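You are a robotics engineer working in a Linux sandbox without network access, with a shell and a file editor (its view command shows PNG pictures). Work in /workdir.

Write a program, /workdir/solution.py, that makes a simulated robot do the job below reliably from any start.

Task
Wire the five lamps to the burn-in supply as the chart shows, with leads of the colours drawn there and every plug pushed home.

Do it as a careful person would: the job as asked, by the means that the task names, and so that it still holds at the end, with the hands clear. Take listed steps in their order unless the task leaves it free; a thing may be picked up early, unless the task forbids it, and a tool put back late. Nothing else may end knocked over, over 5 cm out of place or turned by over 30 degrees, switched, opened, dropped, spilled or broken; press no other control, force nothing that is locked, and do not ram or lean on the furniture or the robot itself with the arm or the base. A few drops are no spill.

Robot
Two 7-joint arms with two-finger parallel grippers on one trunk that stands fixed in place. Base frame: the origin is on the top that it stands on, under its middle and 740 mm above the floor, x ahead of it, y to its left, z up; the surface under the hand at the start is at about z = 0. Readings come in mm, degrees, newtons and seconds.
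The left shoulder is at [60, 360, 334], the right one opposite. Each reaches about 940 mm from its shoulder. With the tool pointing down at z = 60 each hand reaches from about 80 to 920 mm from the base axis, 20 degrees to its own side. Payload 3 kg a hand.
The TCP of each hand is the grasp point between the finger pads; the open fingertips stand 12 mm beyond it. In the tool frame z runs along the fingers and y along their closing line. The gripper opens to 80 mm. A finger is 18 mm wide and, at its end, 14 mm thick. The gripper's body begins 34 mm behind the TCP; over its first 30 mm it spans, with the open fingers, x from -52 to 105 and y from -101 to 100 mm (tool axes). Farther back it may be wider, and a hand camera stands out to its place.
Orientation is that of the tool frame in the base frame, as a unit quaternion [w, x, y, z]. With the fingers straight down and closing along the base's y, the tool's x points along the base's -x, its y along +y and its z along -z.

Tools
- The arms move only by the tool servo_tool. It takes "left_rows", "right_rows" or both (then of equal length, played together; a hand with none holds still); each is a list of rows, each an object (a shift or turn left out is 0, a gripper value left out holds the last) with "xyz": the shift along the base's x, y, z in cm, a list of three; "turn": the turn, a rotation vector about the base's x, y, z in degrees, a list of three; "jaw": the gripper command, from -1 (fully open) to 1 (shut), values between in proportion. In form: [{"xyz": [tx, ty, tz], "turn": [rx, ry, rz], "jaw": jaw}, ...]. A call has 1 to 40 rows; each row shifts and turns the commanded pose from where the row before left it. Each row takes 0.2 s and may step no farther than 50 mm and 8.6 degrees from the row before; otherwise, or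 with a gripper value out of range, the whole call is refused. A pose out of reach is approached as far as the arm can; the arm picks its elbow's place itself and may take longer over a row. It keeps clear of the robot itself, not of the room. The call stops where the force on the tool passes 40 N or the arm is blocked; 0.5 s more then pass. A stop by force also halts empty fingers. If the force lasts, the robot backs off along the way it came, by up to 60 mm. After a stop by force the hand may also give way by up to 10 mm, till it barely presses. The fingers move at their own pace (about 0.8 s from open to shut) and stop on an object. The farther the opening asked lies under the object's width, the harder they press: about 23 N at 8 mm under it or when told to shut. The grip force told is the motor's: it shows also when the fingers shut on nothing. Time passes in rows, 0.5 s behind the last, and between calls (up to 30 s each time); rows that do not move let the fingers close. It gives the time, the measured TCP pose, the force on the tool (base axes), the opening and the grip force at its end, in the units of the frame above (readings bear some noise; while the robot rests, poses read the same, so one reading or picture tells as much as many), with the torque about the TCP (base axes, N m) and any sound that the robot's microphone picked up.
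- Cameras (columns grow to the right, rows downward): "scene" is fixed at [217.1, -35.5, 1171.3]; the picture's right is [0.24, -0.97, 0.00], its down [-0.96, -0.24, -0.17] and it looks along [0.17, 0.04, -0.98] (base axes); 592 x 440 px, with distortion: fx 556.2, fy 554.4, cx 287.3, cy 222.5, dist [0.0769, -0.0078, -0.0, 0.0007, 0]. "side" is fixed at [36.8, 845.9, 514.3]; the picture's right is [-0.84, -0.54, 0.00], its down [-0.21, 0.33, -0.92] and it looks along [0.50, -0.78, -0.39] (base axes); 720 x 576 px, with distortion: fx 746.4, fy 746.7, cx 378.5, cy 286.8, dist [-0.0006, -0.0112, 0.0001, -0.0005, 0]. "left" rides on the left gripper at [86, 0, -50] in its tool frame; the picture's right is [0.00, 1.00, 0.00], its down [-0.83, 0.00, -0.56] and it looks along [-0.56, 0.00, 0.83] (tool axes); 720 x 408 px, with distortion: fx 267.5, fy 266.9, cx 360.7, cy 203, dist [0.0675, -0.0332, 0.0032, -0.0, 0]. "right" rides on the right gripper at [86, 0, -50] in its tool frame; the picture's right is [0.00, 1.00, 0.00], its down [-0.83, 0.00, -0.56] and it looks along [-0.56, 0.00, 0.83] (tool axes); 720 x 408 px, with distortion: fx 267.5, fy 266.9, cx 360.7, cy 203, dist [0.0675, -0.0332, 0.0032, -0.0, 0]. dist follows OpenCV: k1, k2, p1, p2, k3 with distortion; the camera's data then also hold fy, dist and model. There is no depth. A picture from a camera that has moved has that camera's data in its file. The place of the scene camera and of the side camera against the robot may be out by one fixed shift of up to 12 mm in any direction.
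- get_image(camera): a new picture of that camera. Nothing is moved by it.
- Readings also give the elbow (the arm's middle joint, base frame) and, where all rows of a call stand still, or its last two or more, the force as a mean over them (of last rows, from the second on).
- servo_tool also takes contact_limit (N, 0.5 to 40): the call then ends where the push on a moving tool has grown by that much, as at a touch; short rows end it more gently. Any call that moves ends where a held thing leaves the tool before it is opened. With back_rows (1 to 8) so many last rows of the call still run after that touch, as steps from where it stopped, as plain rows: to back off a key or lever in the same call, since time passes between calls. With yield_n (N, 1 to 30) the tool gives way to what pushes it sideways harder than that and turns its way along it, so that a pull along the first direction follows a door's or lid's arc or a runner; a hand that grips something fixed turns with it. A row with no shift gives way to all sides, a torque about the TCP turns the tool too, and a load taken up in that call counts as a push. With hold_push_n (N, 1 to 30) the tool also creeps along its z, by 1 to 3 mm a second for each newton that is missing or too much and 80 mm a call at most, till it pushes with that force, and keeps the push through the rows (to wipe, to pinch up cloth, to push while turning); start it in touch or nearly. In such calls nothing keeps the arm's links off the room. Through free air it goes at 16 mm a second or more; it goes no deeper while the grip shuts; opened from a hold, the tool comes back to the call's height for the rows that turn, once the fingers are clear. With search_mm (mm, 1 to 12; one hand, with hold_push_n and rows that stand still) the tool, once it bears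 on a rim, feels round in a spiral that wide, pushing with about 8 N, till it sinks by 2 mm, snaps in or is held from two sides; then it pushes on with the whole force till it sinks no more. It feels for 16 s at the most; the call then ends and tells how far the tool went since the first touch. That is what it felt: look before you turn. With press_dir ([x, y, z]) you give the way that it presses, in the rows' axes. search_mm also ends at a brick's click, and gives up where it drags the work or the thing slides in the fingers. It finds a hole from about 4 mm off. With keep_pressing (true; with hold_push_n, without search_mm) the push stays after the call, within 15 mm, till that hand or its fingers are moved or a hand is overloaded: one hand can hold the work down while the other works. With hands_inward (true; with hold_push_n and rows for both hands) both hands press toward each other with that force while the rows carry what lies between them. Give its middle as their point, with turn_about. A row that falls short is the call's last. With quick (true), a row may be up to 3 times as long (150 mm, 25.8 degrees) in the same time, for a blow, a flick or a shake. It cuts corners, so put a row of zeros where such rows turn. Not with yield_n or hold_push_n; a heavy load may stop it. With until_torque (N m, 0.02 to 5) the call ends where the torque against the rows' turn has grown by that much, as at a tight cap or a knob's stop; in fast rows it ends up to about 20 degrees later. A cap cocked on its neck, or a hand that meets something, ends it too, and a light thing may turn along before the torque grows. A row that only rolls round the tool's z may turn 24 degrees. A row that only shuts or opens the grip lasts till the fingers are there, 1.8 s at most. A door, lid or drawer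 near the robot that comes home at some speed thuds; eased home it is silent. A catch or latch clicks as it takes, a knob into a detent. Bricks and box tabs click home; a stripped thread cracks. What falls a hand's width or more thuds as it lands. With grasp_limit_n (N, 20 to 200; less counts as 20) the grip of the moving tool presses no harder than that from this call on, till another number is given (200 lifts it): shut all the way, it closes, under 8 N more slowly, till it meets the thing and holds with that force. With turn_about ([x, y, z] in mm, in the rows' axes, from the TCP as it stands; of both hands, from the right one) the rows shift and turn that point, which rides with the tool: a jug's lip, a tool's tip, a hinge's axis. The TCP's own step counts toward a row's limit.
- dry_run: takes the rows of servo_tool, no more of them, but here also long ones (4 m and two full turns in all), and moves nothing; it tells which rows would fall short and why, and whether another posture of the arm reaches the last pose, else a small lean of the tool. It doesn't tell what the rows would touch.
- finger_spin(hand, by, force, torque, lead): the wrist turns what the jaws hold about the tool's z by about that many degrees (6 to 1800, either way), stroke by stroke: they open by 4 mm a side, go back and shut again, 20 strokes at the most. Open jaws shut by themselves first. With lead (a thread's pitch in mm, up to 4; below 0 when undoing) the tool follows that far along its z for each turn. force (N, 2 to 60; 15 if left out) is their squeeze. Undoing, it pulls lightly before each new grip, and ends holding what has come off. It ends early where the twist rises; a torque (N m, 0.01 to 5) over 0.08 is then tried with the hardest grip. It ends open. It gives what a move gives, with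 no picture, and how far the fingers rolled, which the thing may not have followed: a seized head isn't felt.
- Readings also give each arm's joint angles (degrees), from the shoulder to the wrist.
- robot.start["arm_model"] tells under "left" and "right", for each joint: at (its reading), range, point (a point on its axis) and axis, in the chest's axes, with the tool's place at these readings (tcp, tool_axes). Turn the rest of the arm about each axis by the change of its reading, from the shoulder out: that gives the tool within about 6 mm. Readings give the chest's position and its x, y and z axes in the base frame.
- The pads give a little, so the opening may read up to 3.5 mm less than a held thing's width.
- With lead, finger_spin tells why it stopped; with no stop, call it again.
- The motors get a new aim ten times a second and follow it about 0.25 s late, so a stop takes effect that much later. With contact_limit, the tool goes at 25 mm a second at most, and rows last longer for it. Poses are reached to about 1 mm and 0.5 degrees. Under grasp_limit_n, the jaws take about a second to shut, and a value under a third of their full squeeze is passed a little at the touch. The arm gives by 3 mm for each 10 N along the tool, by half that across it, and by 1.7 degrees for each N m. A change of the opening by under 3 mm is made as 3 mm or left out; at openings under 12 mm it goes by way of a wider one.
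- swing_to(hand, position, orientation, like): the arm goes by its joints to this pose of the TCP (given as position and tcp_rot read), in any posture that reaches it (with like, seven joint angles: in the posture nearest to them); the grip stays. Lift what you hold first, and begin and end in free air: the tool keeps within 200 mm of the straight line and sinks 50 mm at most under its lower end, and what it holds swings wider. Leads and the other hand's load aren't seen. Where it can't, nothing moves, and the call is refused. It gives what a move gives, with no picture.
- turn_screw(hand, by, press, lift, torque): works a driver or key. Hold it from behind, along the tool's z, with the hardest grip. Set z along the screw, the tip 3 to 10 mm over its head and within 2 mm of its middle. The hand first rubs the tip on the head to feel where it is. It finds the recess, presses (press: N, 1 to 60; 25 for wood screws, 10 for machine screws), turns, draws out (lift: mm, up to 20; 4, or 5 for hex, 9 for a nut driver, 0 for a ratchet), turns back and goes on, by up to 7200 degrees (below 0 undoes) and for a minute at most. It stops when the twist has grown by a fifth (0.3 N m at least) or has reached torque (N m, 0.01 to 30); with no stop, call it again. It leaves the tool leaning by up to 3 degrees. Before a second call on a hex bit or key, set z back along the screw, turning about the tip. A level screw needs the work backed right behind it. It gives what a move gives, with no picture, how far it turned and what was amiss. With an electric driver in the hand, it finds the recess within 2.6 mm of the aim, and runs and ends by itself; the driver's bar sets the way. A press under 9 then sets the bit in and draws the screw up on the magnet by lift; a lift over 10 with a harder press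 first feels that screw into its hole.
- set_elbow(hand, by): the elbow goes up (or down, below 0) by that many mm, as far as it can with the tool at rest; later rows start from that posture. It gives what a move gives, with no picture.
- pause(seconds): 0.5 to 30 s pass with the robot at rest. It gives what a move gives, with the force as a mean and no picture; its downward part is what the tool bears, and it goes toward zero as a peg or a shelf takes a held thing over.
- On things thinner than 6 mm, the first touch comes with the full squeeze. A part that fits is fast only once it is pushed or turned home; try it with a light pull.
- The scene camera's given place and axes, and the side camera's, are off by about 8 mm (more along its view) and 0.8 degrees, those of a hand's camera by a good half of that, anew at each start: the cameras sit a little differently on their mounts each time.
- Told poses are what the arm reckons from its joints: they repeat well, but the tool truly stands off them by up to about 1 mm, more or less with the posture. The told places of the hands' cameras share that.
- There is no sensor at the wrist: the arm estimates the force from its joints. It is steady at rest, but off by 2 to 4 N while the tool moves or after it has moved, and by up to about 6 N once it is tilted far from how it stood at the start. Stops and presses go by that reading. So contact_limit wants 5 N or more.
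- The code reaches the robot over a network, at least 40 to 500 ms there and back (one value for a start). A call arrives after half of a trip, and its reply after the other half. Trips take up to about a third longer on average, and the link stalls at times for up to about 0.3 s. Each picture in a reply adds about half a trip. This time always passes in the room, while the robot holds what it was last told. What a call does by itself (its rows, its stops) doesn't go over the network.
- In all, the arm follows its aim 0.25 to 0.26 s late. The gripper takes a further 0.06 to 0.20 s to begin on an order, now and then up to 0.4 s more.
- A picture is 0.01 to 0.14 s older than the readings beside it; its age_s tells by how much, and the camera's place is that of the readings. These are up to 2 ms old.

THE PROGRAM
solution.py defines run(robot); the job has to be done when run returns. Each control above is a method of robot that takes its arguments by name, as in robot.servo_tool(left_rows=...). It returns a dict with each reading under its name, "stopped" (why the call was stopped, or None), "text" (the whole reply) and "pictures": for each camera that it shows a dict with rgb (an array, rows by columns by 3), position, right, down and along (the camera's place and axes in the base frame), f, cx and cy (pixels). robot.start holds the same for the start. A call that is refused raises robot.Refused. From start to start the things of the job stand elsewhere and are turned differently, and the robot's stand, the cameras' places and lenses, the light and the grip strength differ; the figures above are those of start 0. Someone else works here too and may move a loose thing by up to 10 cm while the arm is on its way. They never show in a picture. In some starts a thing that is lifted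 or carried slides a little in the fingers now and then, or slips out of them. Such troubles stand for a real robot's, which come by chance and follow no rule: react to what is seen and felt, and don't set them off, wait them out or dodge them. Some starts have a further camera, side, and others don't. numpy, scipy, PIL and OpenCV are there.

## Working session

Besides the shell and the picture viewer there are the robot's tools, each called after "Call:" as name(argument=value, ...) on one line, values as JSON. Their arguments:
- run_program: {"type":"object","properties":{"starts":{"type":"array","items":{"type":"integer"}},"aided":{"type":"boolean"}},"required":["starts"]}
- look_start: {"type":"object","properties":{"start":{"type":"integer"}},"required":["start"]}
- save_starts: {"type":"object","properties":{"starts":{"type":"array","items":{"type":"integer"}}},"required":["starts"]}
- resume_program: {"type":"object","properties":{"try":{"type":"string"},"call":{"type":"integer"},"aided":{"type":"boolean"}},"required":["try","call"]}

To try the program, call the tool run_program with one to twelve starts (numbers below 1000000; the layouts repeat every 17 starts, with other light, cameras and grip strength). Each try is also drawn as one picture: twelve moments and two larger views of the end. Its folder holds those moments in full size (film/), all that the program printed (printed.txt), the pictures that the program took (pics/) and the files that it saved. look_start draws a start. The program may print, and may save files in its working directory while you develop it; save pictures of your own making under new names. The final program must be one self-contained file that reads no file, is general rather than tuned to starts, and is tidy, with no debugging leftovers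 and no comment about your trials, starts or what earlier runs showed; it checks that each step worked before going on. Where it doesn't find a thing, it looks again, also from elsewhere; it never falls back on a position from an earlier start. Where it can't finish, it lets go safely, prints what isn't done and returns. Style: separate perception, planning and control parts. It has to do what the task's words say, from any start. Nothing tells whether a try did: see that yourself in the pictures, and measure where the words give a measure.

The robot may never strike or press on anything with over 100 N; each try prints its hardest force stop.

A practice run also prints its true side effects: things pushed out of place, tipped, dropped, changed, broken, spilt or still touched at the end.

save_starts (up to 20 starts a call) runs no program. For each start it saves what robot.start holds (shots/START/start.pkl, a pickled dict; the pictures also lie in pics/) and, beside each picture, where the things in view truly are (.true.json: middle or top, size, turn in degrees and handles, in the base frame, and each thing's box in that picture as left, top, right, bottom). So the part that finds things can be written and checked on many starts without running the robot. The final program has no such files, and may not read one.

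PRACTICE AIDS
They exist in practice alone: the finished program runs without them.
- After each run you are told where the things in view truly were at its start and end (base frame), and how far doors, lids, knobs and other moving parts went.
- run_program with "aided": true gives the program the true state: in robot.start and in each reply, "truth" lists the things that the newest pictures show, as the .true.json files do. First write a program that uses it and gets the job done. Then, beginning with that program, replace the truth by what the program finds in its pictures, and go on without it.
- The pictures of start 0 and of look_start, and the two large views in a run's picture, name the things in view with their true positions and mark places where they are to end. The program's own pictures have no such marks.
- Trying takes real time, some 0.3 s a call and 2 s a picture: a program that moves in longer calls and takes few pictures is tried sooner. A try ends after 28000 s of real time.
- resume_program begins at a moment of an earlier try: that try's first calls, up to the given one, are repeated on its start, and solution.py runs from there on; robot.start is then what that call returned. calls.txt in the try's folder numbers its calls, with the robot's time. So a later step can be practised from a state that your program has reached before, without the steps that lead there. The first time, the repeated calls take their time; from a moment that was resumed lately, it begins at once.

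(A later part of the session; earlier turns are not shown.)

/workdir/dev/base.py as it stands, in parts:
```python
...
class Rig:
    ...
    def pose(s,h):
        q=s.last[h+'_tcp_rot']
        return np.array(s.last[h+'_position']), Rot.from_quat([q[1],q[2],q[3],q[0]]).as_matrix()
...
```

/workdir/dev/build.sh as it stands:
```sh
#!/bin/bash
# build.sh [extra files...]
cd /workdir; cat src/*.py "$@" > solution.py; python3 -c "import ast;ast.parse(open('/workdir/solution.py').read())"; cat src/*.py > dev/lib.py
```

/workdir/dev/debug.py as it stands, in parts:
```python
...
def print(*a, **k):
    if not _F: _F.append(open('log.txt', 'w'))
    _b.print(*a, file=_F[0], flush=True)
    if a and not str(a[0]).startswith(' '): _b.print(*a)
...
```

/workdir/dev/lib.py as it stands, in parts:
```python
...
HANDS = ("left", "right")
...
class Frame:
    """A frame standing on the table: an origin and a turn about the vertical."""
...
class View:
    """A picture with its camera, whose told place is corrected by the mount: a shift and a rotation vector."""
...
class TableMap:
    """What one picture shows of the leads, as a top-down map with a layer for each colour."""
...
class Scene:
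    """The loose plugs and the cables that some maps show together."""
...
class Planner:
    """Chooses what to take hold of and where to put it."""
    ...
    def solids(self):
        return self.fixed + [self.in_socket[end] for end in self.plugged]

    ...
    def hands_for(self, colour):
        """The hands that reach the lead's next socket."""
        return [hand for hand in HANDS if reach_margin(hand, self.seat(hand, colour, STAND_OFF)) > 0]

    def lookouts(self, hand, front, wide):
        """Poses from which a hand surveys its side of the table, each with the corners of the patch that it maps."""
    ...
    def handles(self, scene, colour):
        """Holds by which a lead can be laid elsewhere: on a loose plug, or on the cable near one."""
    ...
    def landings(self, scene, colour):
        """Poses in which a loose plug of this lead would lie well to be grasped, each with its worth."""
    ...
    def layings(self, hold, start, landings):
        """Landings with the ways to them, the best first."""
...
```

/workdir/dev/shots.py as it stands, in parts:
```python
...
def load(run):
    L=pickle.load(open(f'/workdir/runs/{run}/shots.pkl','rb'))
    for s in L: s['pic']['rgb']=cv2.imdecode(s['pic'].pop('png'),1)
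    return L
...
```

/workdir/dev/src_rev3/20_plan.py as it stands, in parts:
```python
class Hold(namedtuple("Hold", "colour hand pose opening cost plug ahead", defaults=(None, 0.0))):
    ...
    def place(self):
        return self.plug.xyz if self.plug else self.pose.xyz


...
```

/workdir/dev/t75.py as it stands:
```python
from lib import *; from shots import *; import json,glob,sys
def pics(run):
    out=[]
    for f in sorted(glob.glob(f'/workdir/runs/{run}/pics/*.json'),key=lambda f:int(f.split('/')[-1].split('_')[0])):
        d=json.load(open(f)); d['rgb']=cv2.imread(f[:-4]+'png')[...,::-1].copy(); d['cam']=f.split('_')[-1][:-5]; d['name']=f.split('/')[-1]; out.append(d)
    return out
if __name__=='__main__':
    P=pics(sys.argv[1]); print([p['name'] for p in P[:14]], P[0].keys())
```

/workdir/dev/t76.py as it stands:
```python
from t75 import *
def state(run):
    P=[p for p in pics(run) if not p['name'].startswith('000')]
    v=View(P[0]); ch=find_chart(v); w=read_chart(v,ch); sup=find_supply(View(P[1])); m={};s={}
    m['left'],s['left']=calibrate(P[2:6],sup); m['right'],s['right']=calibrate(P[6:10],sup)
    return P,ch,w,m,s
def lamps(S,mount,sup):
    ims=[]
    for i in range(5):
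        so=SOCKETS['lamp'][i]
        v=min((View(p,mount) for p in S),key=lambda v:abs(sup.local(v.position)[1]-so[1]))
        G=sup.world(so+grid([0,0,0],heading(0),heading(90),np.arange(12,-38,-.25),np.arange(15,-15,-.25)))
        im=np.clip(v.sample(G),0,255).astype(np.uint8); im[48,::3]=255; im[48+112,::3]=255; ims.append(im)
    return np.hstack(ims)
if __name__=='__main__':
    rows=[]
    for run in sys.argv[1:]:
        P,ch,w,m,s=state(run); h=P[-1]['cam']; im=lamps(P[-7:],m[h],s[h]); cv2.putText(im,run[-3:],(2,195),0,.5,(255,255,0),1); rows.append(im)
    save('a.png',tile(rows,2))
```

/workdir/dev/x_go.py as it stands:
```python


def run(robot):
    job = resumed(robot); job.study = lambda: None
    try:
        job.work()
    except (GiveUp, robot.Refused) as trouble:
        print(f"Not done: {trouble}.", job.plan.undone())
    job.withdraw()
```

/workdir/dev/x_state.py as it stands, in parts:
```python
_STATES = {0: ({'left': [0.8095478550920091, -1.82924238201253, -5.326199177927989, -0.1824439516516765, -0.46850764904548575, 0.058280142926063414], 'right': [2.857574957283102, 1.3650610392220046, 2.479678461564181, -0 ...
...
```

View /workdir/v/a.png

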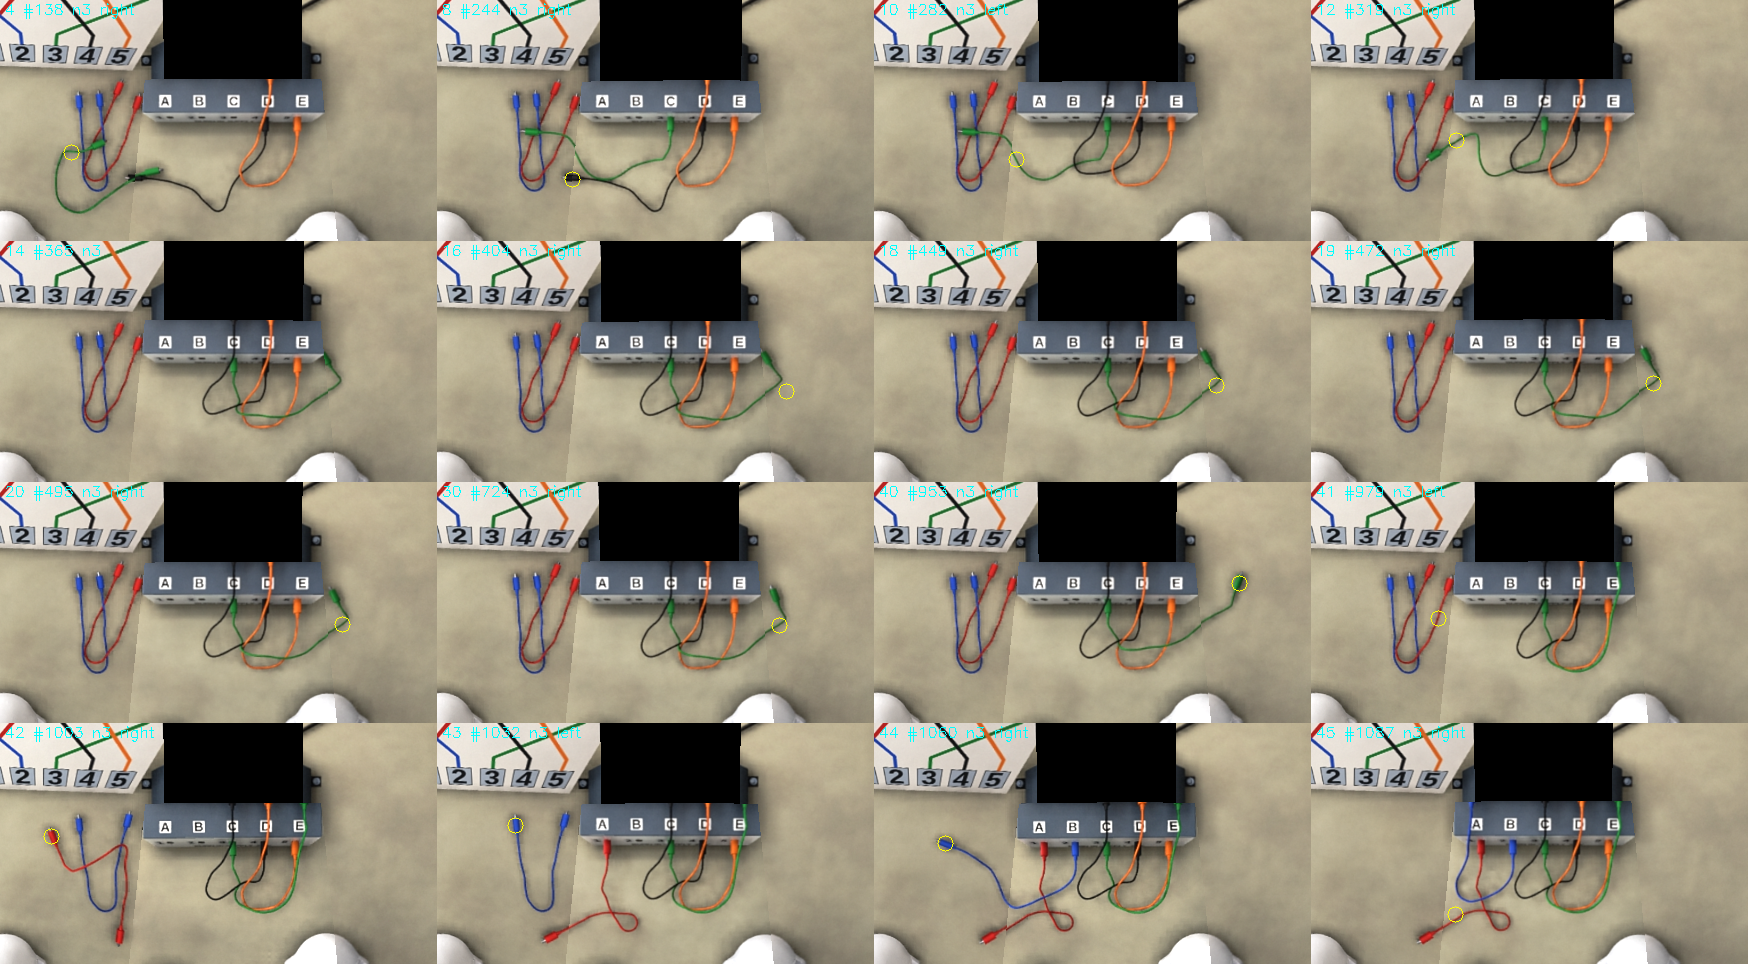

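```bash
cd /workdir/dev; sed -n '398,406p' ../runs/057_start287/calls.txt
cat > mkres3.py <<'E'
# mkres3.py RUN "colour:row:hand,..." : state of a plain run with the given ends in
from t76 import *
P,ch,w,m,s=state(sys.argv[1]); f=lambda F:(float(F.origin[0]),float(F.origin[1]),float(F.yaw))
pl={tuple(e.split(':')[:2]):e.split(':')[2] for e in sys.argv[2].split(',') if e}
out={0:({h:m[h].tolist() for h in HANDS},{h:f(s[h]) for h in HANDS},f(ch),w,pl)}
t=open('x_state.py').read().split('\n'); t=[f'_STATES = {out!r}' if l.startswith('_STATES') else l for l in t]; open('x_state.py','w').write('\n'.join(t))
E
python3 mkres3.py 057_start287 orange:supply:right,orange:lamp:right,black:supply:right,green:supply:right,black:lamp:right
echo "MOST_STEPS = 10" > x_few.py
cd ..; dev/build.sh dev/x_state.py dev/x_go.py dev/x_few.py dev/debug.py
```

```text
398 1269.1 s servo_tool
399 1270.5 s servo_tool
400 1272.2 s servo_tool
401 1272.3 s dry_run
402 1279.6 s servo_tool
403 1283.0 s servo_tool
404 1283.0 s get_image
405 1286.7 s servo_tool
406 1286.8 s get_image
```

Call:
resume_program(try="057_start287", call=402)

```text
start 287: the program ran to its end; ended at 1823 s after 231 calls; force stops 2, the hardest at 40 N; side effects: none; picture: runs/060_start287/film.png
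truly, at the start (base frame, mm): red lead middle [282.0, 126.0, 4.0]; red plug middle [406.0, 101.0, 7.0], turned -113.0 degrees; red plug middle [374.0, 59.0, 7.0], turned -107.0 degrees; blue lead middle [262.0, 157.0, 3.0]; blue plug middle [378.0, 189.0, 7.0], turned -85.0 degrees; blue plug middle [381.0, 144.0, 7.0], turned -87.0 degrees; green lead middle [386.0, -461.0, 4.0]; green plug middle [493.0, -421.0, 7.0], turned -73.0 degrees; green plug middle [506.0, -463.0, 7.0], turned -73.0 degrees; black lead middle [288.0, 360.0, 3.0]; black plug middle [408.0, 356.0, 7.0], turned -102.0 degrees; black plug middle [398.0, 313.0, 7.0], turned -103.0 degrees; orange lead middle [305.0, -431.0, 3.0]; orange plug middle [425.0, -434.0, 7.0], turned -102.0 degrees; orange plug middle [416.0, -477.0, 7.0], turned -102.0 degrees; wiring chart middle [553.0, 274.0, 133.0], turned -93.0 degrees
truly, at the end (base frame, mm): red lead middle [282.0, 125.0, 4.0]; red plug middle [406.0, 101.0, 7.0], turned -113.0 degrees; red plug middle [375.0, 59.0, 7.0], turned -107.0 degrees; blue lead middle [262.0, 156.0, 3.0]; blue plug middle [378.0, 189.0, 7.0], turned -85.0 degrees; blue plug middle [381.0, 142.0, 7.0], turned -81.0 degrees; green lead middle [246.0, -274.0, 26.0]; green plug middle [316.0, -150.0, 40.0], turned -87.0 degrees; green plug middle [347.0, -384.0, 8.0], turned -69.0 degrees; black lead middle [269.0, -150.0, 45.0]; black plug middle [316.0, -215.0, 40.0], turned -90.0 degrees; black plug middle [396.0, -150.0, 98.0], turned 90.0 degrees; orange lead middle [256.0, -222.0, 37.0]; orange plug middle [396.0, -215.0, 98.0], turned -89.0 degrees; orange plug middle [316.0, -280.0, 40.0], turned -90.0 degrees
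Not done: too many attempts failed. ['red', 'green', 'blue']
real time 187 cpu 17
```

```bash
cd /workdir; grep -v 'image\|swing' runs/060_start287/log.txt | sed -E 's/ j=\[[^]]*\]//' | cut -c1-250 | sed -n 1,75p; grep -n "force" runs/060_start287/log.txt | cut -c1-330
```

```text
  #1 servo r t=1283 p=[269.3, -151.0, 379.5] F=[-1.8, -0.7, -2.3] w=79.9 stops so far: 1, the hardest at 40 N
  #3 servo r t=1287 p=[379.6, -501.3, 379.3] F=[-1.2, 0.5, 0.8] w=79.9 stops so far: 1, the hardest at 40 N
  #6 servo l t=1295 p=[379.8, 199.2, 380.0] F=[-2.4, 0.4, -0.3] w=79.9 stops so far: 1, the hardest at 40 N
 scene [('red', 405.0, 100.0, -23, 0.89, 67), ('blue', 379.0, 141.0, 8, 0.88, 67), ('green', 340.0, -368.0, 33, 0.88, 51), ('blue', 377.0, 188.0, 5, 0.88, 67), ('red', 374.0, 58.0, -17, 0.87, 67)]
  #9 dry every row is in reach
 tow Hold(colour='green', hand='right', pose=Pose(xyz=array([ 274. , -412.7,   14.9]), yaw=-30.936808628644783, pitch=18.0), opening=78.0, cost=4.804065215541611, place=array([ 290.2, -393.3,    7. ]), yaw=329.06319137135523, plug=None, ahead=55.0)
  #10 servo r t=1304 p=[274.0, -412.2, 110.2] F=[-1.5, 0.7, -0.5] w=79.9 stops so far: 1, the hardest at 40 N
  close Hold(colour='green', hand='right', pose=Pose(xyz=array([ 275.3, -415.6,   14.9]), yaw=-25.869432218181146, pitch=18.0), opening=78.0, cost=4.283686745325758, place=array([ 289.8, -394.8,    2. ]), yaw=334.13056778181885, plug=None, ahead=0.0)
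  #12 servo r t=1306 p=[275.2, -414.7, 32.3] F=[-2.1, 0.5, -0.7] w=79.9 stops so far: 1, the hardest at 40 N
  #13 servo r t=1308 p=[275.4, -415.2, 17.7] F=[-2.8, 0.6, -0.2] w=79.9 stops so far: 1, the hardest at 40 N
  STOPPED "stopped in row 10 (right hand): the force on the tool changed by as much as was asked; the commanded pose now lies on the row's line, as far along as the tool got"
  #14 servo r t=1310 p=[275.7, -415.1, 14.5] F=[-2.7, 1.2, 0.6] w=79.9 stops so far: 1, the hardest at 40 N stopped in row 10 (right hand): the force on the tool changed by as much as was asked; the commanded pose now lies on the row's line, as far a
  #15 servo r t=1311 p=[275.6, -415.2, 15.3] F=[-2.8, 1.7, -0.9] w=79.9 stops so far: 1, the hardest at 40 N
  #16 servo r t=1314 p=[275.6, -415.1, 15.2] F=[-2.9, 1.7, -0.8] w=2.5 stops so far: 1, the hardest at 40 N
  #17 dry every row is in reach
 landing Pose(xyz=array([ 342.1, -454.3,   15.9]), yaw=-66.44936125299736, pitch=18.0)
  #18 servo r t=1322 p=[341.5, -454.2, 103.8] F=[-1.5, -0.7, 0.0] w=2.5 stops so far: 1, the hardest at 40 N
  #19 servo r t=1324 p=[341.9, -454.4, 103.7] F=[-0.8, -0.8, -0.8] w=79.9 stops so far: 1, the hardest at 40 N
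  #20 servo r t=1325 p=[341.6, -453.6, 164.2] F=[0.0, 0.2, -2.8] w=79.9 stops so far: 1, the hardest at 40 N
  #21 servo r t=1327 p=[342.1, -454.2, 339.7] F=[-0.6, -0.5, -1.6] w=79.9 stops so far: 1, the hardest at 40 N
  #22 dry every row is in reach
  #23 servo r t=1334 p=[341.4, -454.6, 339.8] F=[-1.1, 0.1, -0.4] w=79.9 stops so far: 1, the hardest at 40 N
  #24 servo r t=1338 p=[270.2, -151.1, 380.3] F=[-1.3, 0.0, -2.0] w=79.9 stops so far: 1, the hardest at 40 N
  #26 servo r t=1342 p=[380.6, -500.8, 380.4] F=[0.4, 0.4, 0.9] w=79.9 stops so far: 1, the hardest at 40 N
  #29 servo l t=1350 p=[378.5, 199.7, 379.6] F=[-0.8, 1.3, 0.7] w=79.9 stops so far: 1, the hardest at 40 N
 scene [('green', 365.0, -389.0, 21, 0.9, 53), ('red', 405.0, 100.0, -23, 0.89, 67), ('red', 374.0, 58.0, -17, 0.89, 67), ('blue', 380.0, 142.0, 9, 0.87, 67), ('blue', 377.0, 189.0, 6, 0.86, 67)]
  #32 dry every row is in reach
 tow Hold(colour='green', hand='right', pose=Pose(xyz=array([ 301.9, -399.3,   15.4]), yaw=-54.299364642553655, pitch=32.0), opening=28.0, cost=3.1357940864562988, place=array([ 302.2, -399.7,    7. ]), yaw=305.70063535744634, plug=None, ahead=67.0)
  #33 servo r t=1359 p=[302.7, -399.2, 110.1] F=[-2.3, 1.7, -0.3] w=79.9 stops so far: 1, the hardest at 40 N
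  close Hold(colour='green', hand='right', pose=Pose(xyz=array([ 300.5, -398.2,   15.4]), yaw=-55.14655462270287, pitch=32.0), opening=28.0, cost=2.466589, place=array([ 300.8, -398.5,    2. ]), yaw=304.85344537729713, plug=None, ahead=0.0)
  #35 servo r t=1361 p=[302.2, -398.2, 33.5] F=[-0.9, 0.6, -0.5] w=27.7 stops so far: 1, the hardest at 40 N
  #36 servo r t=1362 p=[301.5, -398.1, 18.3] F=[-1.6, -0.1, -0.1] w=27.7 stops so far: 1, the hardest at 40 N
  STOPPED "stopped in row 9 (right hand): the force on the tool changed by as much as was asked; the commanded pose now lies on the row's line, as far along as the tool got"
  #37 servo r t=1365 p=[301.4, -398.1, 15.3] F=[-0.5, 1.4, 0.0] w=27.7 stops so far: 1, the hardest at 40 N stopped in row 9 (right hand): the force on the tool changed by as much as was asked; the commanded pose now lies on the row's line, as far al
  #38 servo r t=1366 p=[301.4, -398.0, 16.3] F=[-0.3, 1.2, -0.7] w=27.7 stops so far: 1, the hardest at 40 N
  #39 servo r t=1368 p=[301.3, -397.9, 16.2] F=[-0.3, 1.1, -0.7] w=2.5 stops so far: 1, the hardest at 40 N
  #40 dry every row is in reach
 landing Pose(xyz=array([ 337.3, -443.3,   16.4]), yaw=-66.44936125299739, pitch=32.0)
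  #41 servo r t=1376 p=[337.4, -443.4, 104.3] F=[-0.6, 1.0, -0.9] w=2.5 stops so far: 1, the hardest at 40 N
  #42 servo r t=1378 p=[337.4, -443.5, 104.3] F=[-0.3, 0.7, -0.6] w=79.6 stops so far: 1, the hardest at 40 N
  #43 servo r t=1379 p=[337.2, -443.4, 163.8] F=[-1.0, 0.1, -2.4] w=79.6 stops so far: 1, the hardest at 40 N
  #44 servo r t=1381 p=[337.4, -442.8, 340.3] F=[1.3, -0.7, -2.4] w=79.6 stops so far: 1, the hardest at 40 N
  #45 dry every row is in reach
  #46 servo r t=1388 p=[337.5, -443.8, 341.0] F=[-0.5, -0.4, 0.2] w=79.6 stops so far: 1, the hardest at 40 N
  #47 servo r t=1392 p=[269.4, -151.3, 379.1] F=[-0.7, 0.9, -2.0] w=79.6 stops so far: 1, the hardest at 40 N
  #49 servo r t=1395 p=[380.0, -501.5, 378.8] F=[-0.1, 0.3, 1.1] w=79.6 stops so far: 1, the hardest at 40 N
  #52 servo l t=1403 p=[380.8, 198.3, 380.0] F=[-2.3, -2.0, -1.2] w=79.9 stops so far: 1, the hardest at 40 N
 scene [('green', 348.0, -389.0, 12, 0.9, 61), ('red', 373.0, 58.0, -18, 0.89, 67), ('red', 405.0, 100.0, -23, 0.89, 67), ('blue', 379.0, 142.0, 8, 0.88, 67), ('blue', 377.0, 189.0, 5, 0.86, 67)]
  #55 dry every row is in reach
 tow Hold(colour='green', hand='right', pose=Pose(xyz=array([ 281.8, -388.3,   15.4]), yaw=-58.40779843664041, pitch=32.0), opening=28.0, cost=3.822956335605307, place=array([ 282. , -388.6,    7. ]), yaw=301.5922015633596, plug=None, ahead=61.0)
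  #56 servo r t=1413 p=[281.4, -387.9, 109.9] F=[-2.5, 1.8, 0.3] w=79.6 stops so far: 1, the hardest at 40 N
  close Hold(colour='green', hand='right', pose=Pose(xyz=array([ 280.7, -387.5,   15.4]), yaw=-60.22275596763143, pitch=32.0), opening=28.0, cost=3.187341733712806, place=array([ 280.9, -387.9,    2. ]), yaw=299.77724403236857, plug=None, ahead=0.0)
  #58 servo r t=1415 p=[280.7, -387.3, 33.5] F=[-0.9, 0.2, 0.0] w=28.1 stops so far: 1, the hardest at 40 N
  #59 servo r t=1416 p=[280.1, -387.0, 18.2] F=[-1.1, 0.9, 0.2] w=28.1 stops so far: 1, the hardest at 40 N
  STOPPED "stopped in row 8 (right hand): the force on the tool changed by as much as was asked; the commanded pose now lies on the row's line, as far along as the tool got"
  #60 servo r t=1418 p=[280.3, -387.7, 15.1] F=[-0.1, 0.0, 1.6] w=27.7 stops so far: 1, the hardest at 40 N stopped in row 8 (right hand): the force on the tool changed by as much as was asked; the commanded pose now lies on the row's line, as far al
  #61 servo r t=1419 p=[280.4, -387.4, 16.2] F=[-0.6, 0.6, -0.1] w=28.1 stops so far: 1, the hardest at 40 N
  #62 servo r t=1422 p=[280.5, -387.4, 16.0] F=[-0.6, 0.7, -0.3] w=2.9 stops so far: 1, the hardest at 40 N
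  #63 dry every row is in reach
 landing Pose(xyz=array([ 339.7, -448.8,   16.4]), yaw=-66.44936125299738, pitch=32.0)
  #64 servo r t=1430 p=[339.4, -447.7, 104.1] F=[-1.6, 0.2, -0.6] w=2.9 stops so far: 1, the hardest at 40 N
  #65 servo r t=1432 p=[339.5, -447.8, 104.1] F=[-1.4, -0.4, -0.4] w=79.9 stops so far: 1, the hardest at 40 N
  #66 servo r t=1433 p=[340.1, -447.9, 164.2] F=[-0.4, -0.2, -2.5] w=79.9 stops so far: 1, the hardest at 40 N
  #67 servo r t=1435 p=[339.6, -447.5, 339.6] F=[-0.2, 0.3, -1.2] w=79.9 stops so far: 1, the hardest at 40 N
  #68 dry every row is in reach
  #69 servo r t=1442 p=[339.6, -448.1, 340.0] F=[-0.7, 0.0, 0.5] w=79.9 stops so far: 1, the hardest at 40 N
  #70 servo r t=1446 p=[269.2, -151.2, 378.7] F=[-0.1, 1.2, -0.9] w=79.9 stops so far: 1, the hardest at 40 N
  #72 servo r t=1449 p=[380.2, -501.8, 378.9] F=[-0.2, 0.9, 0.0] w=79.9 stops so far: 1, the hardest at 40 N
  #75 servo l t=1458 p=[378.7, 199.5, 380.0] F=[-3.3, 0.6, 3.2] w=79.9 stops so far: 1, the hardest at 40 N
 scene [('green', 352.0, -389.0, 16, 0.91, 61), ('red', 405.0, 100.0, -23, 0.89, 67), ('red', 374.0, 58.0, -17, 0.89, 67), ('blue', 380.0, 142.0, 9, 0.88, 67), ('blue', 378.0, 189.0, 6, 0.86, 67)]
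  #78 dry every row is in reach
 tow Hold(colour='green', hand='right', pose=Pose(xyz=array([ 287.9, -393.1,   15.4]), yaw=-55.66304982416352, pitch=32.0), opening=28.0, cost=3.628278379663108, place=array([ 288.1, -393.4,    7. ]), yaw=304.3369501758365, plug=None, ahead=67.0)
  #79 servo r t=1468 p=[288.6, -392.9, 110.1] F=[-2.2, 0.9, 0.1] w=79.9 stops so far: 1, the hardest at 40 N
  close Hold(colour='green', hand='right', pose=Pose(xyz=array([ 286.3, -391.5,   15.4]), yaw=-57.354765558046466, pitch=32.0), opening=28.0, cost=2.9975082872067995, place=array([ 286.5, -391.8,    2. ]), yaw=302.64523444195356, plug=None, ahead=0.0
  #81 servo r t=1469 p=[286.9, -392.0, 33.6] F=[-0.2, -0.2, 0.1] w=28.4 stops so far: 1, the hardest at 40 N
17:  STOPPED "stopped in row 10 (right hand): the force on the tool changed by as much as was asked; the commanded pose now lies on the row's line, as far along as the tool got"
18:  #14 servo r t=1310 p=[275.7, -415.1, 14.5] F=[-2.7, 1.2, 0.6] w=79.9 j=[-131, -21, 134, 167, 60, 27, -32] stops so far: 1, the hardest at 40 N stopped in row 10 (right hand): the force on the tool changed by as much as was asked; the commanded pose now lies on the row's line, as far along as the tool got
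45:  STOPPED "stopped in row 9 (right hand): the force on the tool changed by as much as was asked; the commanded pose now lies on the row's line, as far along as the tool got"
46:  #37 servo r t=1365 p=[301.4, -398.1, 15.3] F=[-0.5, 1.4, 0.0] w=27.7 j=[-61, 20, 37, 163, 10, 28, 22] stops so far: 1, the hardest at 40 N stopped in row 9 (right hand): the force on the tool changed by as much as was asked; the commanded pose now lies on the row's line, as far along as the tool got
73:  STOPPED "stopped in row 8 (right hand): the force on the tool changed by as much as was asked; the commanded pose now lies on the row's line, as far along as the tool got"
74:  #60 servo r t=1418 p=[280.3, -387.7, 15.1] F=[-0.1, 0.0, 1.6] w=27.7 j=[-63, 18, 40, 168, 18, 24, 20] stops so far: 1, the hardest at 40 N stopped in row 8 (right hand): the force on the tool changed by as much as was asked; the commanded pose now lies on the row's line, as far along as the tool got
101:  #83 servo r t=1473 p=[286.9, -392.0, 15.5] F=[-0.3, 1.2, 0.0] w=28.4 j=[-62, 19, 38, 166, 14, 26, 20] stops so far: 1, the hardest at 40 N stopped in row 10 (right hand): the force on the tool changed by as much as was asked; the commanded pose now lies on the row's line, as far along as the tool got
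128:  STOPPED "stopped in row 11 (right hand): the force on the tool changed by as much as was asked; the commanded pose now lies on the row's line, as far along as the tool got"
129:  #106 servo r t=1527 p=[279.0, -385.5, 15.1] F=[-0.9, 1.6, -1.1] w=27.7 j=[-64, 19, 41, 168, 19, 24, 20] stops so far: 1, the hardest at 40 N stopped in row 11 (right hand): the force on the tool changed by as much as was asked; the commanded pose now lies on the row's line, as far along as the tool got
156:  #129 servo r t=1581 p=[289.9, -396.8, 15.2] F=[-0.5, 1.1, -0.2] w=28.1 j=[-62, 19, 38, 165, 10, 28, 22] stops so far: 1, the hardest at 40 N stopped in row 9 (right hand): the force on the tool changed by as much as was asked; the commanded pose now lies on the row's line, as far along as the tool got
183:  STOPPED 'stopped in row 9 (right hand): the force on the tool passed its limit at 40 N (the readings are from after the stop); the commanded pose is now the measured one'
184:  #152 servo r t=1635 p=[280.6, -390.2, 15.4] F=[-0.5, 1.9, -0.5] w=27.7 j=[-63, 18, 39, 168, 18, 25, 20] stops so far: 2, the hardest at 40 N stopped in row 9 (right hand): the force on the tool passed its limit at 40 N (the readings are from after the stop); the commanded pose is now the measured one
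211:  #175 servo r t=1689 p=[285.6, -394.6, 15.2] F=[-0.7, 1.0, -0.1] w=27.7 j=[-62, 18, 38, 166, 16, 26, 20] stops so far: 2, the hardest at 40 N stopped in row 9 (right hand): the force on the tool changed by as much as was asked; the commanded pose now lies on the row's line, as far along as the tool got
238:  #198 servo r t=1743 p=[282.5, -395.2, 15.1] F=[-1.1, 0.7, 0.9] w=27.7 j=[-64, 19, 39, 167, 16, 26, 20] stops so far: 2, the hardest at 40 N stopped in row 9 (right hand): the force on the tool changed by as much as was asked; the commanded pose now lies on the row's line, as far along as the tool got
265:  #221 servo r t=1797 p=[277.3, -397.4, 15.4] F=[-0.3, 0.6, -0.1] w=43.9 j=[-63, 18, 38, 167, 8, 27, 21] stops so far: 2, the hardest at 40 N stopped in row 9 (right hand): the force on the tool changed by as much as was asked; the commanded pose now lies on the row's line, as far along as the tool got
```

```bash
cd /workdir/dev; cat replay.py; cat shots.py | head -30; for r in ../runs/055_start* ../runs/057_start*; do n=$(basename $r); s=${n##*start}; echo -n "$s(L$((s%17))):$(wc -l < $r/calls.txt) "; done; echo
```

```text
from lib import *; from shots import *; import re
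np.set_printoptions(precision=1, suppress=True, legacy="1.25")
def replay(run):
    """-> plan, mounts, L, scenes: list of (shots, plugged)"""
    L=load(run); log=open(f'/workdir/runs/{run}/log.txt').read().split('\n')
    v=View([s for s in L if 'study_chart' in s['by']][-1]['pic']); chart=find_chart(v); wiring=read_chart(v,chart)
    sup=find_supply(View([s for s in L if 'find_supply' in s['by']][-1]['pic'])); mounts={};sups={}
    for h in HANDS: mounts[h],sups[h]=calibrate([s['pic'] for s in L if 'calibrate' in s['by'] and s['cam']==h],sup)
    plan=Planner(sups,chart,wiring); sv=[];cur=[];pl={}
    for l in log:
        m=re.search(r'shot(\d+)',l)
        if m and 'survey' in L[int(m[1])]['by']: cur.append(L[int(m[1])])
        if l.startswith(' scene'): sv.append((cur,dict(pl))); cur=[]
        if l.startswith('   pushed ') and l.endswith(('snap',' 1')):
            c=l.split()[1]; pl[(c,'lamp' if (c,'supply') in pl else 'supply')]=l.split()[2]
    def scene(k):
        shots,plan.plugged=sv[k][0],dict(sv[k][1]); maps=[]
        for s in shots:
            h=s['cam']; p=np.array(s['state'][h+'_position'])
            _,lo,hi=min(plan.lookouts(h,True,True),key=lambda t:np.linalg.norm(t[0].xyz-p))
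            maps.append(TableMap(View(s['pic'],mounts[h]),lo,hi,1.5,plan.solids()))
        return Scene(maps,plan.supply)
    return plan,mounts,L,scene,len(sv)
def fmt(h): return f"{h.colour} {h.hand} {h.pose.xyz} yaw {h.pose.yaw:.0f} p {h.pose.pitch} op {h.opening} cost {h.cost:.1f} ahead {h.ahead:.0f}"
import pickle,cv2,numpy as np
def load(run):
    L=pickle.load(open(f'/workdir/runs/{run}/shots.pkl','rb'))
    for s in L: s['pic']['rgb']=cv2.imdecode(s['pic'].pop('png'),1)
    return L
def tile(ims,cols):
    H=max(i.shape[0] for i in ims);W=max(i.shape[1] for i in ims)
    ims=[cv2.copyMakeBorder(i,0,H-i.shape[0],0,W-i.shape[1],0) for i in ims]
    while len(ims)%cols: ims.append(ims[0]*0)
    return np.vstack([np.hstack(ims[i:i+cols]) for i in range(0,len(ims),cols)])
def save(f,im): cv2.imwrite('/workdir/v/'+f,np.clip(im,0,255).astype(np.uint8)[...,::-1])
RUNS=[f'006_start{i}' for i in (1,2,3,4,5,8,9,10,11,14,15,16)]
254(L16):387 255(L0):360 256(L1):386 257(L2):412 258(L3):386 259(L4):414 260(L5):391 261(L6):359 262(L7):386 263(L8):386 264(L9):483 265(L10):434 266(L11):863 267(L12):384 268(L13):433 269(L14):362 270(L15):807 271(L16):384 273(L1):426 274(L2):399 276(L4):410 281(L9):978 283(L11):1129 287(L15):1202 
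```

```bash
cd /workdir/dev; cat > t79.py <<'E'
from lib import *; from shots import *
np.set_printoptions(precision=0, suppress=True, legacy="1.25")
exec(open('x_state.py').read().split('def resumed')[0])
mounts,sups,chart,wiring,pl=_STATES[0]; mounts={h:np.array(m) for h,m in mounts.items()}
plan=Planner({h:Frame(*s) for h,s in sups.items()},Frame(*chart),wiring); plan.plugged=pl
L=[s for s in load('060_start287') if 'survey' in s['by']]
maps=[]
for s in L[6:9]:
    h=s['cam']; p=np.array(s['state'][h+'_position'])
    _,lo,hi=min(plan.lookouts(h,True,True),key=lambda t:np.linalg.norm(t[0].xyz-p))
    maps.append(TableMap(View(s['pic'],mounts[h]),lo,hi,1.5,plan.solids()))
sc=Scene(maps,plan.supply)
print(plan.hands_for('green'))
La=plan.landings(sc,'green')
for w,p in sorted(La,key=lambda e:-e[0]): print(round(w),p.xyz[:2],round(p.yaw))
for h in plan.handles(sc,'green')[:14]:
    print(h.hand,h.place[:2],h.pose.pitch,round(h.pose.yaw),round(h.cost,1),h.ahead,[ (round(w),l.xyz[:2].round().tolist()) for w,l,_ in plan.layings(h,h.pose,La)])
E
python3 t79.py; python3 t78.py 057_start283 0 | tail -1 | cut -c1-900; python3 t78.py 057_start281 0 | tail -1| cut -c1-900; python3 t78.py 057_start266 0 | tail -1| cut -c1-900; python3 t78.py 057_start270 0 | tail -1| cut -c1-900
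```

```text
['left', 'right']
144 [ 347. -466.] -66
101 [210.  75.] 90
57 [292. 169.] 76
55 [ 340. -427.] -65
53 [236. 164.] 85
46 [348. 164.] 66
41 [183. 150.] 95
41 [243. 125.] 83
33 [292. 129.] 74
31 [196. 112.] 93
-26 [250.  85.] 80
-32 [341. 125.] 65
-101 [292.  89.] 71
right [ 282. -389.] 32.0 -58 3.8 61.0 [(138, [347.0, -466.0]), (50, [340.0, -427.0])]
right [ 289. -396.] 32.0 -41 4.5 55.0 [(136, [347.0, -466.0]), (48, [340.0, -427.0])]
right [ 289. -396.] 18.0 -29 5.5 55.0 [(134, [347.0, -466.0]), (46, [340.0, -427.0])]
right [ 274. -374.] 32.0 -76 5.7 79.0 [(49, [340.0, -427.0])]
left [ 274. -374.] -15.0 -88 5.9 79.0 []
34 [(0, 27, 1), (1, 53, 1), (2, 78, 1), (3, 106, 1), (4, 135, 1), (5, 158, 1), (6, 184, 1), (7, 211, 1), (8, 236, 1), (9, 265, 1), (10, 295, 1), (11, 321, 1), (12, 349, 1), (13, 375, 0), (14, 383, 15), (15, 507, 7), (16, 603, 0), (17, 611, 0), (18, 642, 1), (19, 654, 0), (20, 662, 2), (21, 693, 9), (22, 769, 1), (23, 799, 1), (24, 827, 1), (25, 838, 1), (26, 861, 1), (27, 884, 1), (28, 910, 0), (29, 918, 1), (30, 962, 1), (31, 990, 1), (32, 1014, 1), (33, 1040, 8)]
32 [(0, 28, 1), (1, 56, 1), (2, 83, 1), (3, 111, 1), (4, 137, 1), (5, 166, 1), (6, 189, 1), (7, 212, 1), (8, 235, 3), (9, 262, 3), (10, 278, 1), (11, 301, 0), (12, 309, 1), (13, 329, 0), (14, 337, 1), (15, 373, 0), (16, 381, 0), (17, 412, 0), (18, 420, 0), (19, 458, 1), (20, 486, 1), (21, 512, 0), (22, 520, 0), (23, 551, 0), (24, 559, 0), (25, 595, 1), (26, 623, 1), (27, 649, 1), (28, 677, 1), (29, 702, 1), (30, 730, 1), (31, 756, 22)]
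27 [(0, 27, 1), (1, 53, 1), (2, 82, 1), (3, 108, 1), (4, 136, 1), (5, 159, 1), (6, 186, 1), (7, 213, 1), (8, 241, 1), (9, 269, 1), (10, 299, 1), (11, 325, 1), (12, 351, 0), (13, 359, 0), (14, 391, 0), (15, 399, 0), (16, 436, 1), (17, 468, 1), (18, 494, 1), (19, 506, 0), (20, 514, 0), (21, 545, 0), (22, 553, 0), (23, 591, 1), (24, 617, 1), (25, 644, 15), (26, 772, 7)]
26 [(0, 27, 1), (1, 55, 1), (2, 82, 1), (3, 107, 1), (4, 134, 1), (5, 159, 1), (6, 184, 1), (7, 210, 1), (8, 235, 1), (9, 265, 1), (10, 291, 1), (11, 302, 8), (12, 362, 1), (13, 387, 2), (14, 417, 1), (15, 446, 1), (16, 472, 1), (17, 497, 1), (18, 526, 1), (19, 555, 1), (20, 581, 1), (21, 609, 1), (22, 635, 1), (23, 664, 1), (24, 693, 1), (25, 720, 8)]
```

```bash
cd /workdir/dev; python3 t78.py 057_start283 7,8,9,10,11,12,13,14,15,16,18,19,21,22,23,24,25,26,27,28,30,31,32,33 >/dev/null; cp ../v/a.png ../v/b.png;  python3 t78.py 057_start281 3,4,5,6,7,8,9,10,11,13,15,17,19,20,21,23,25,26,27,28,29,30,31 >/dev/null
```

```text
(no output)
```

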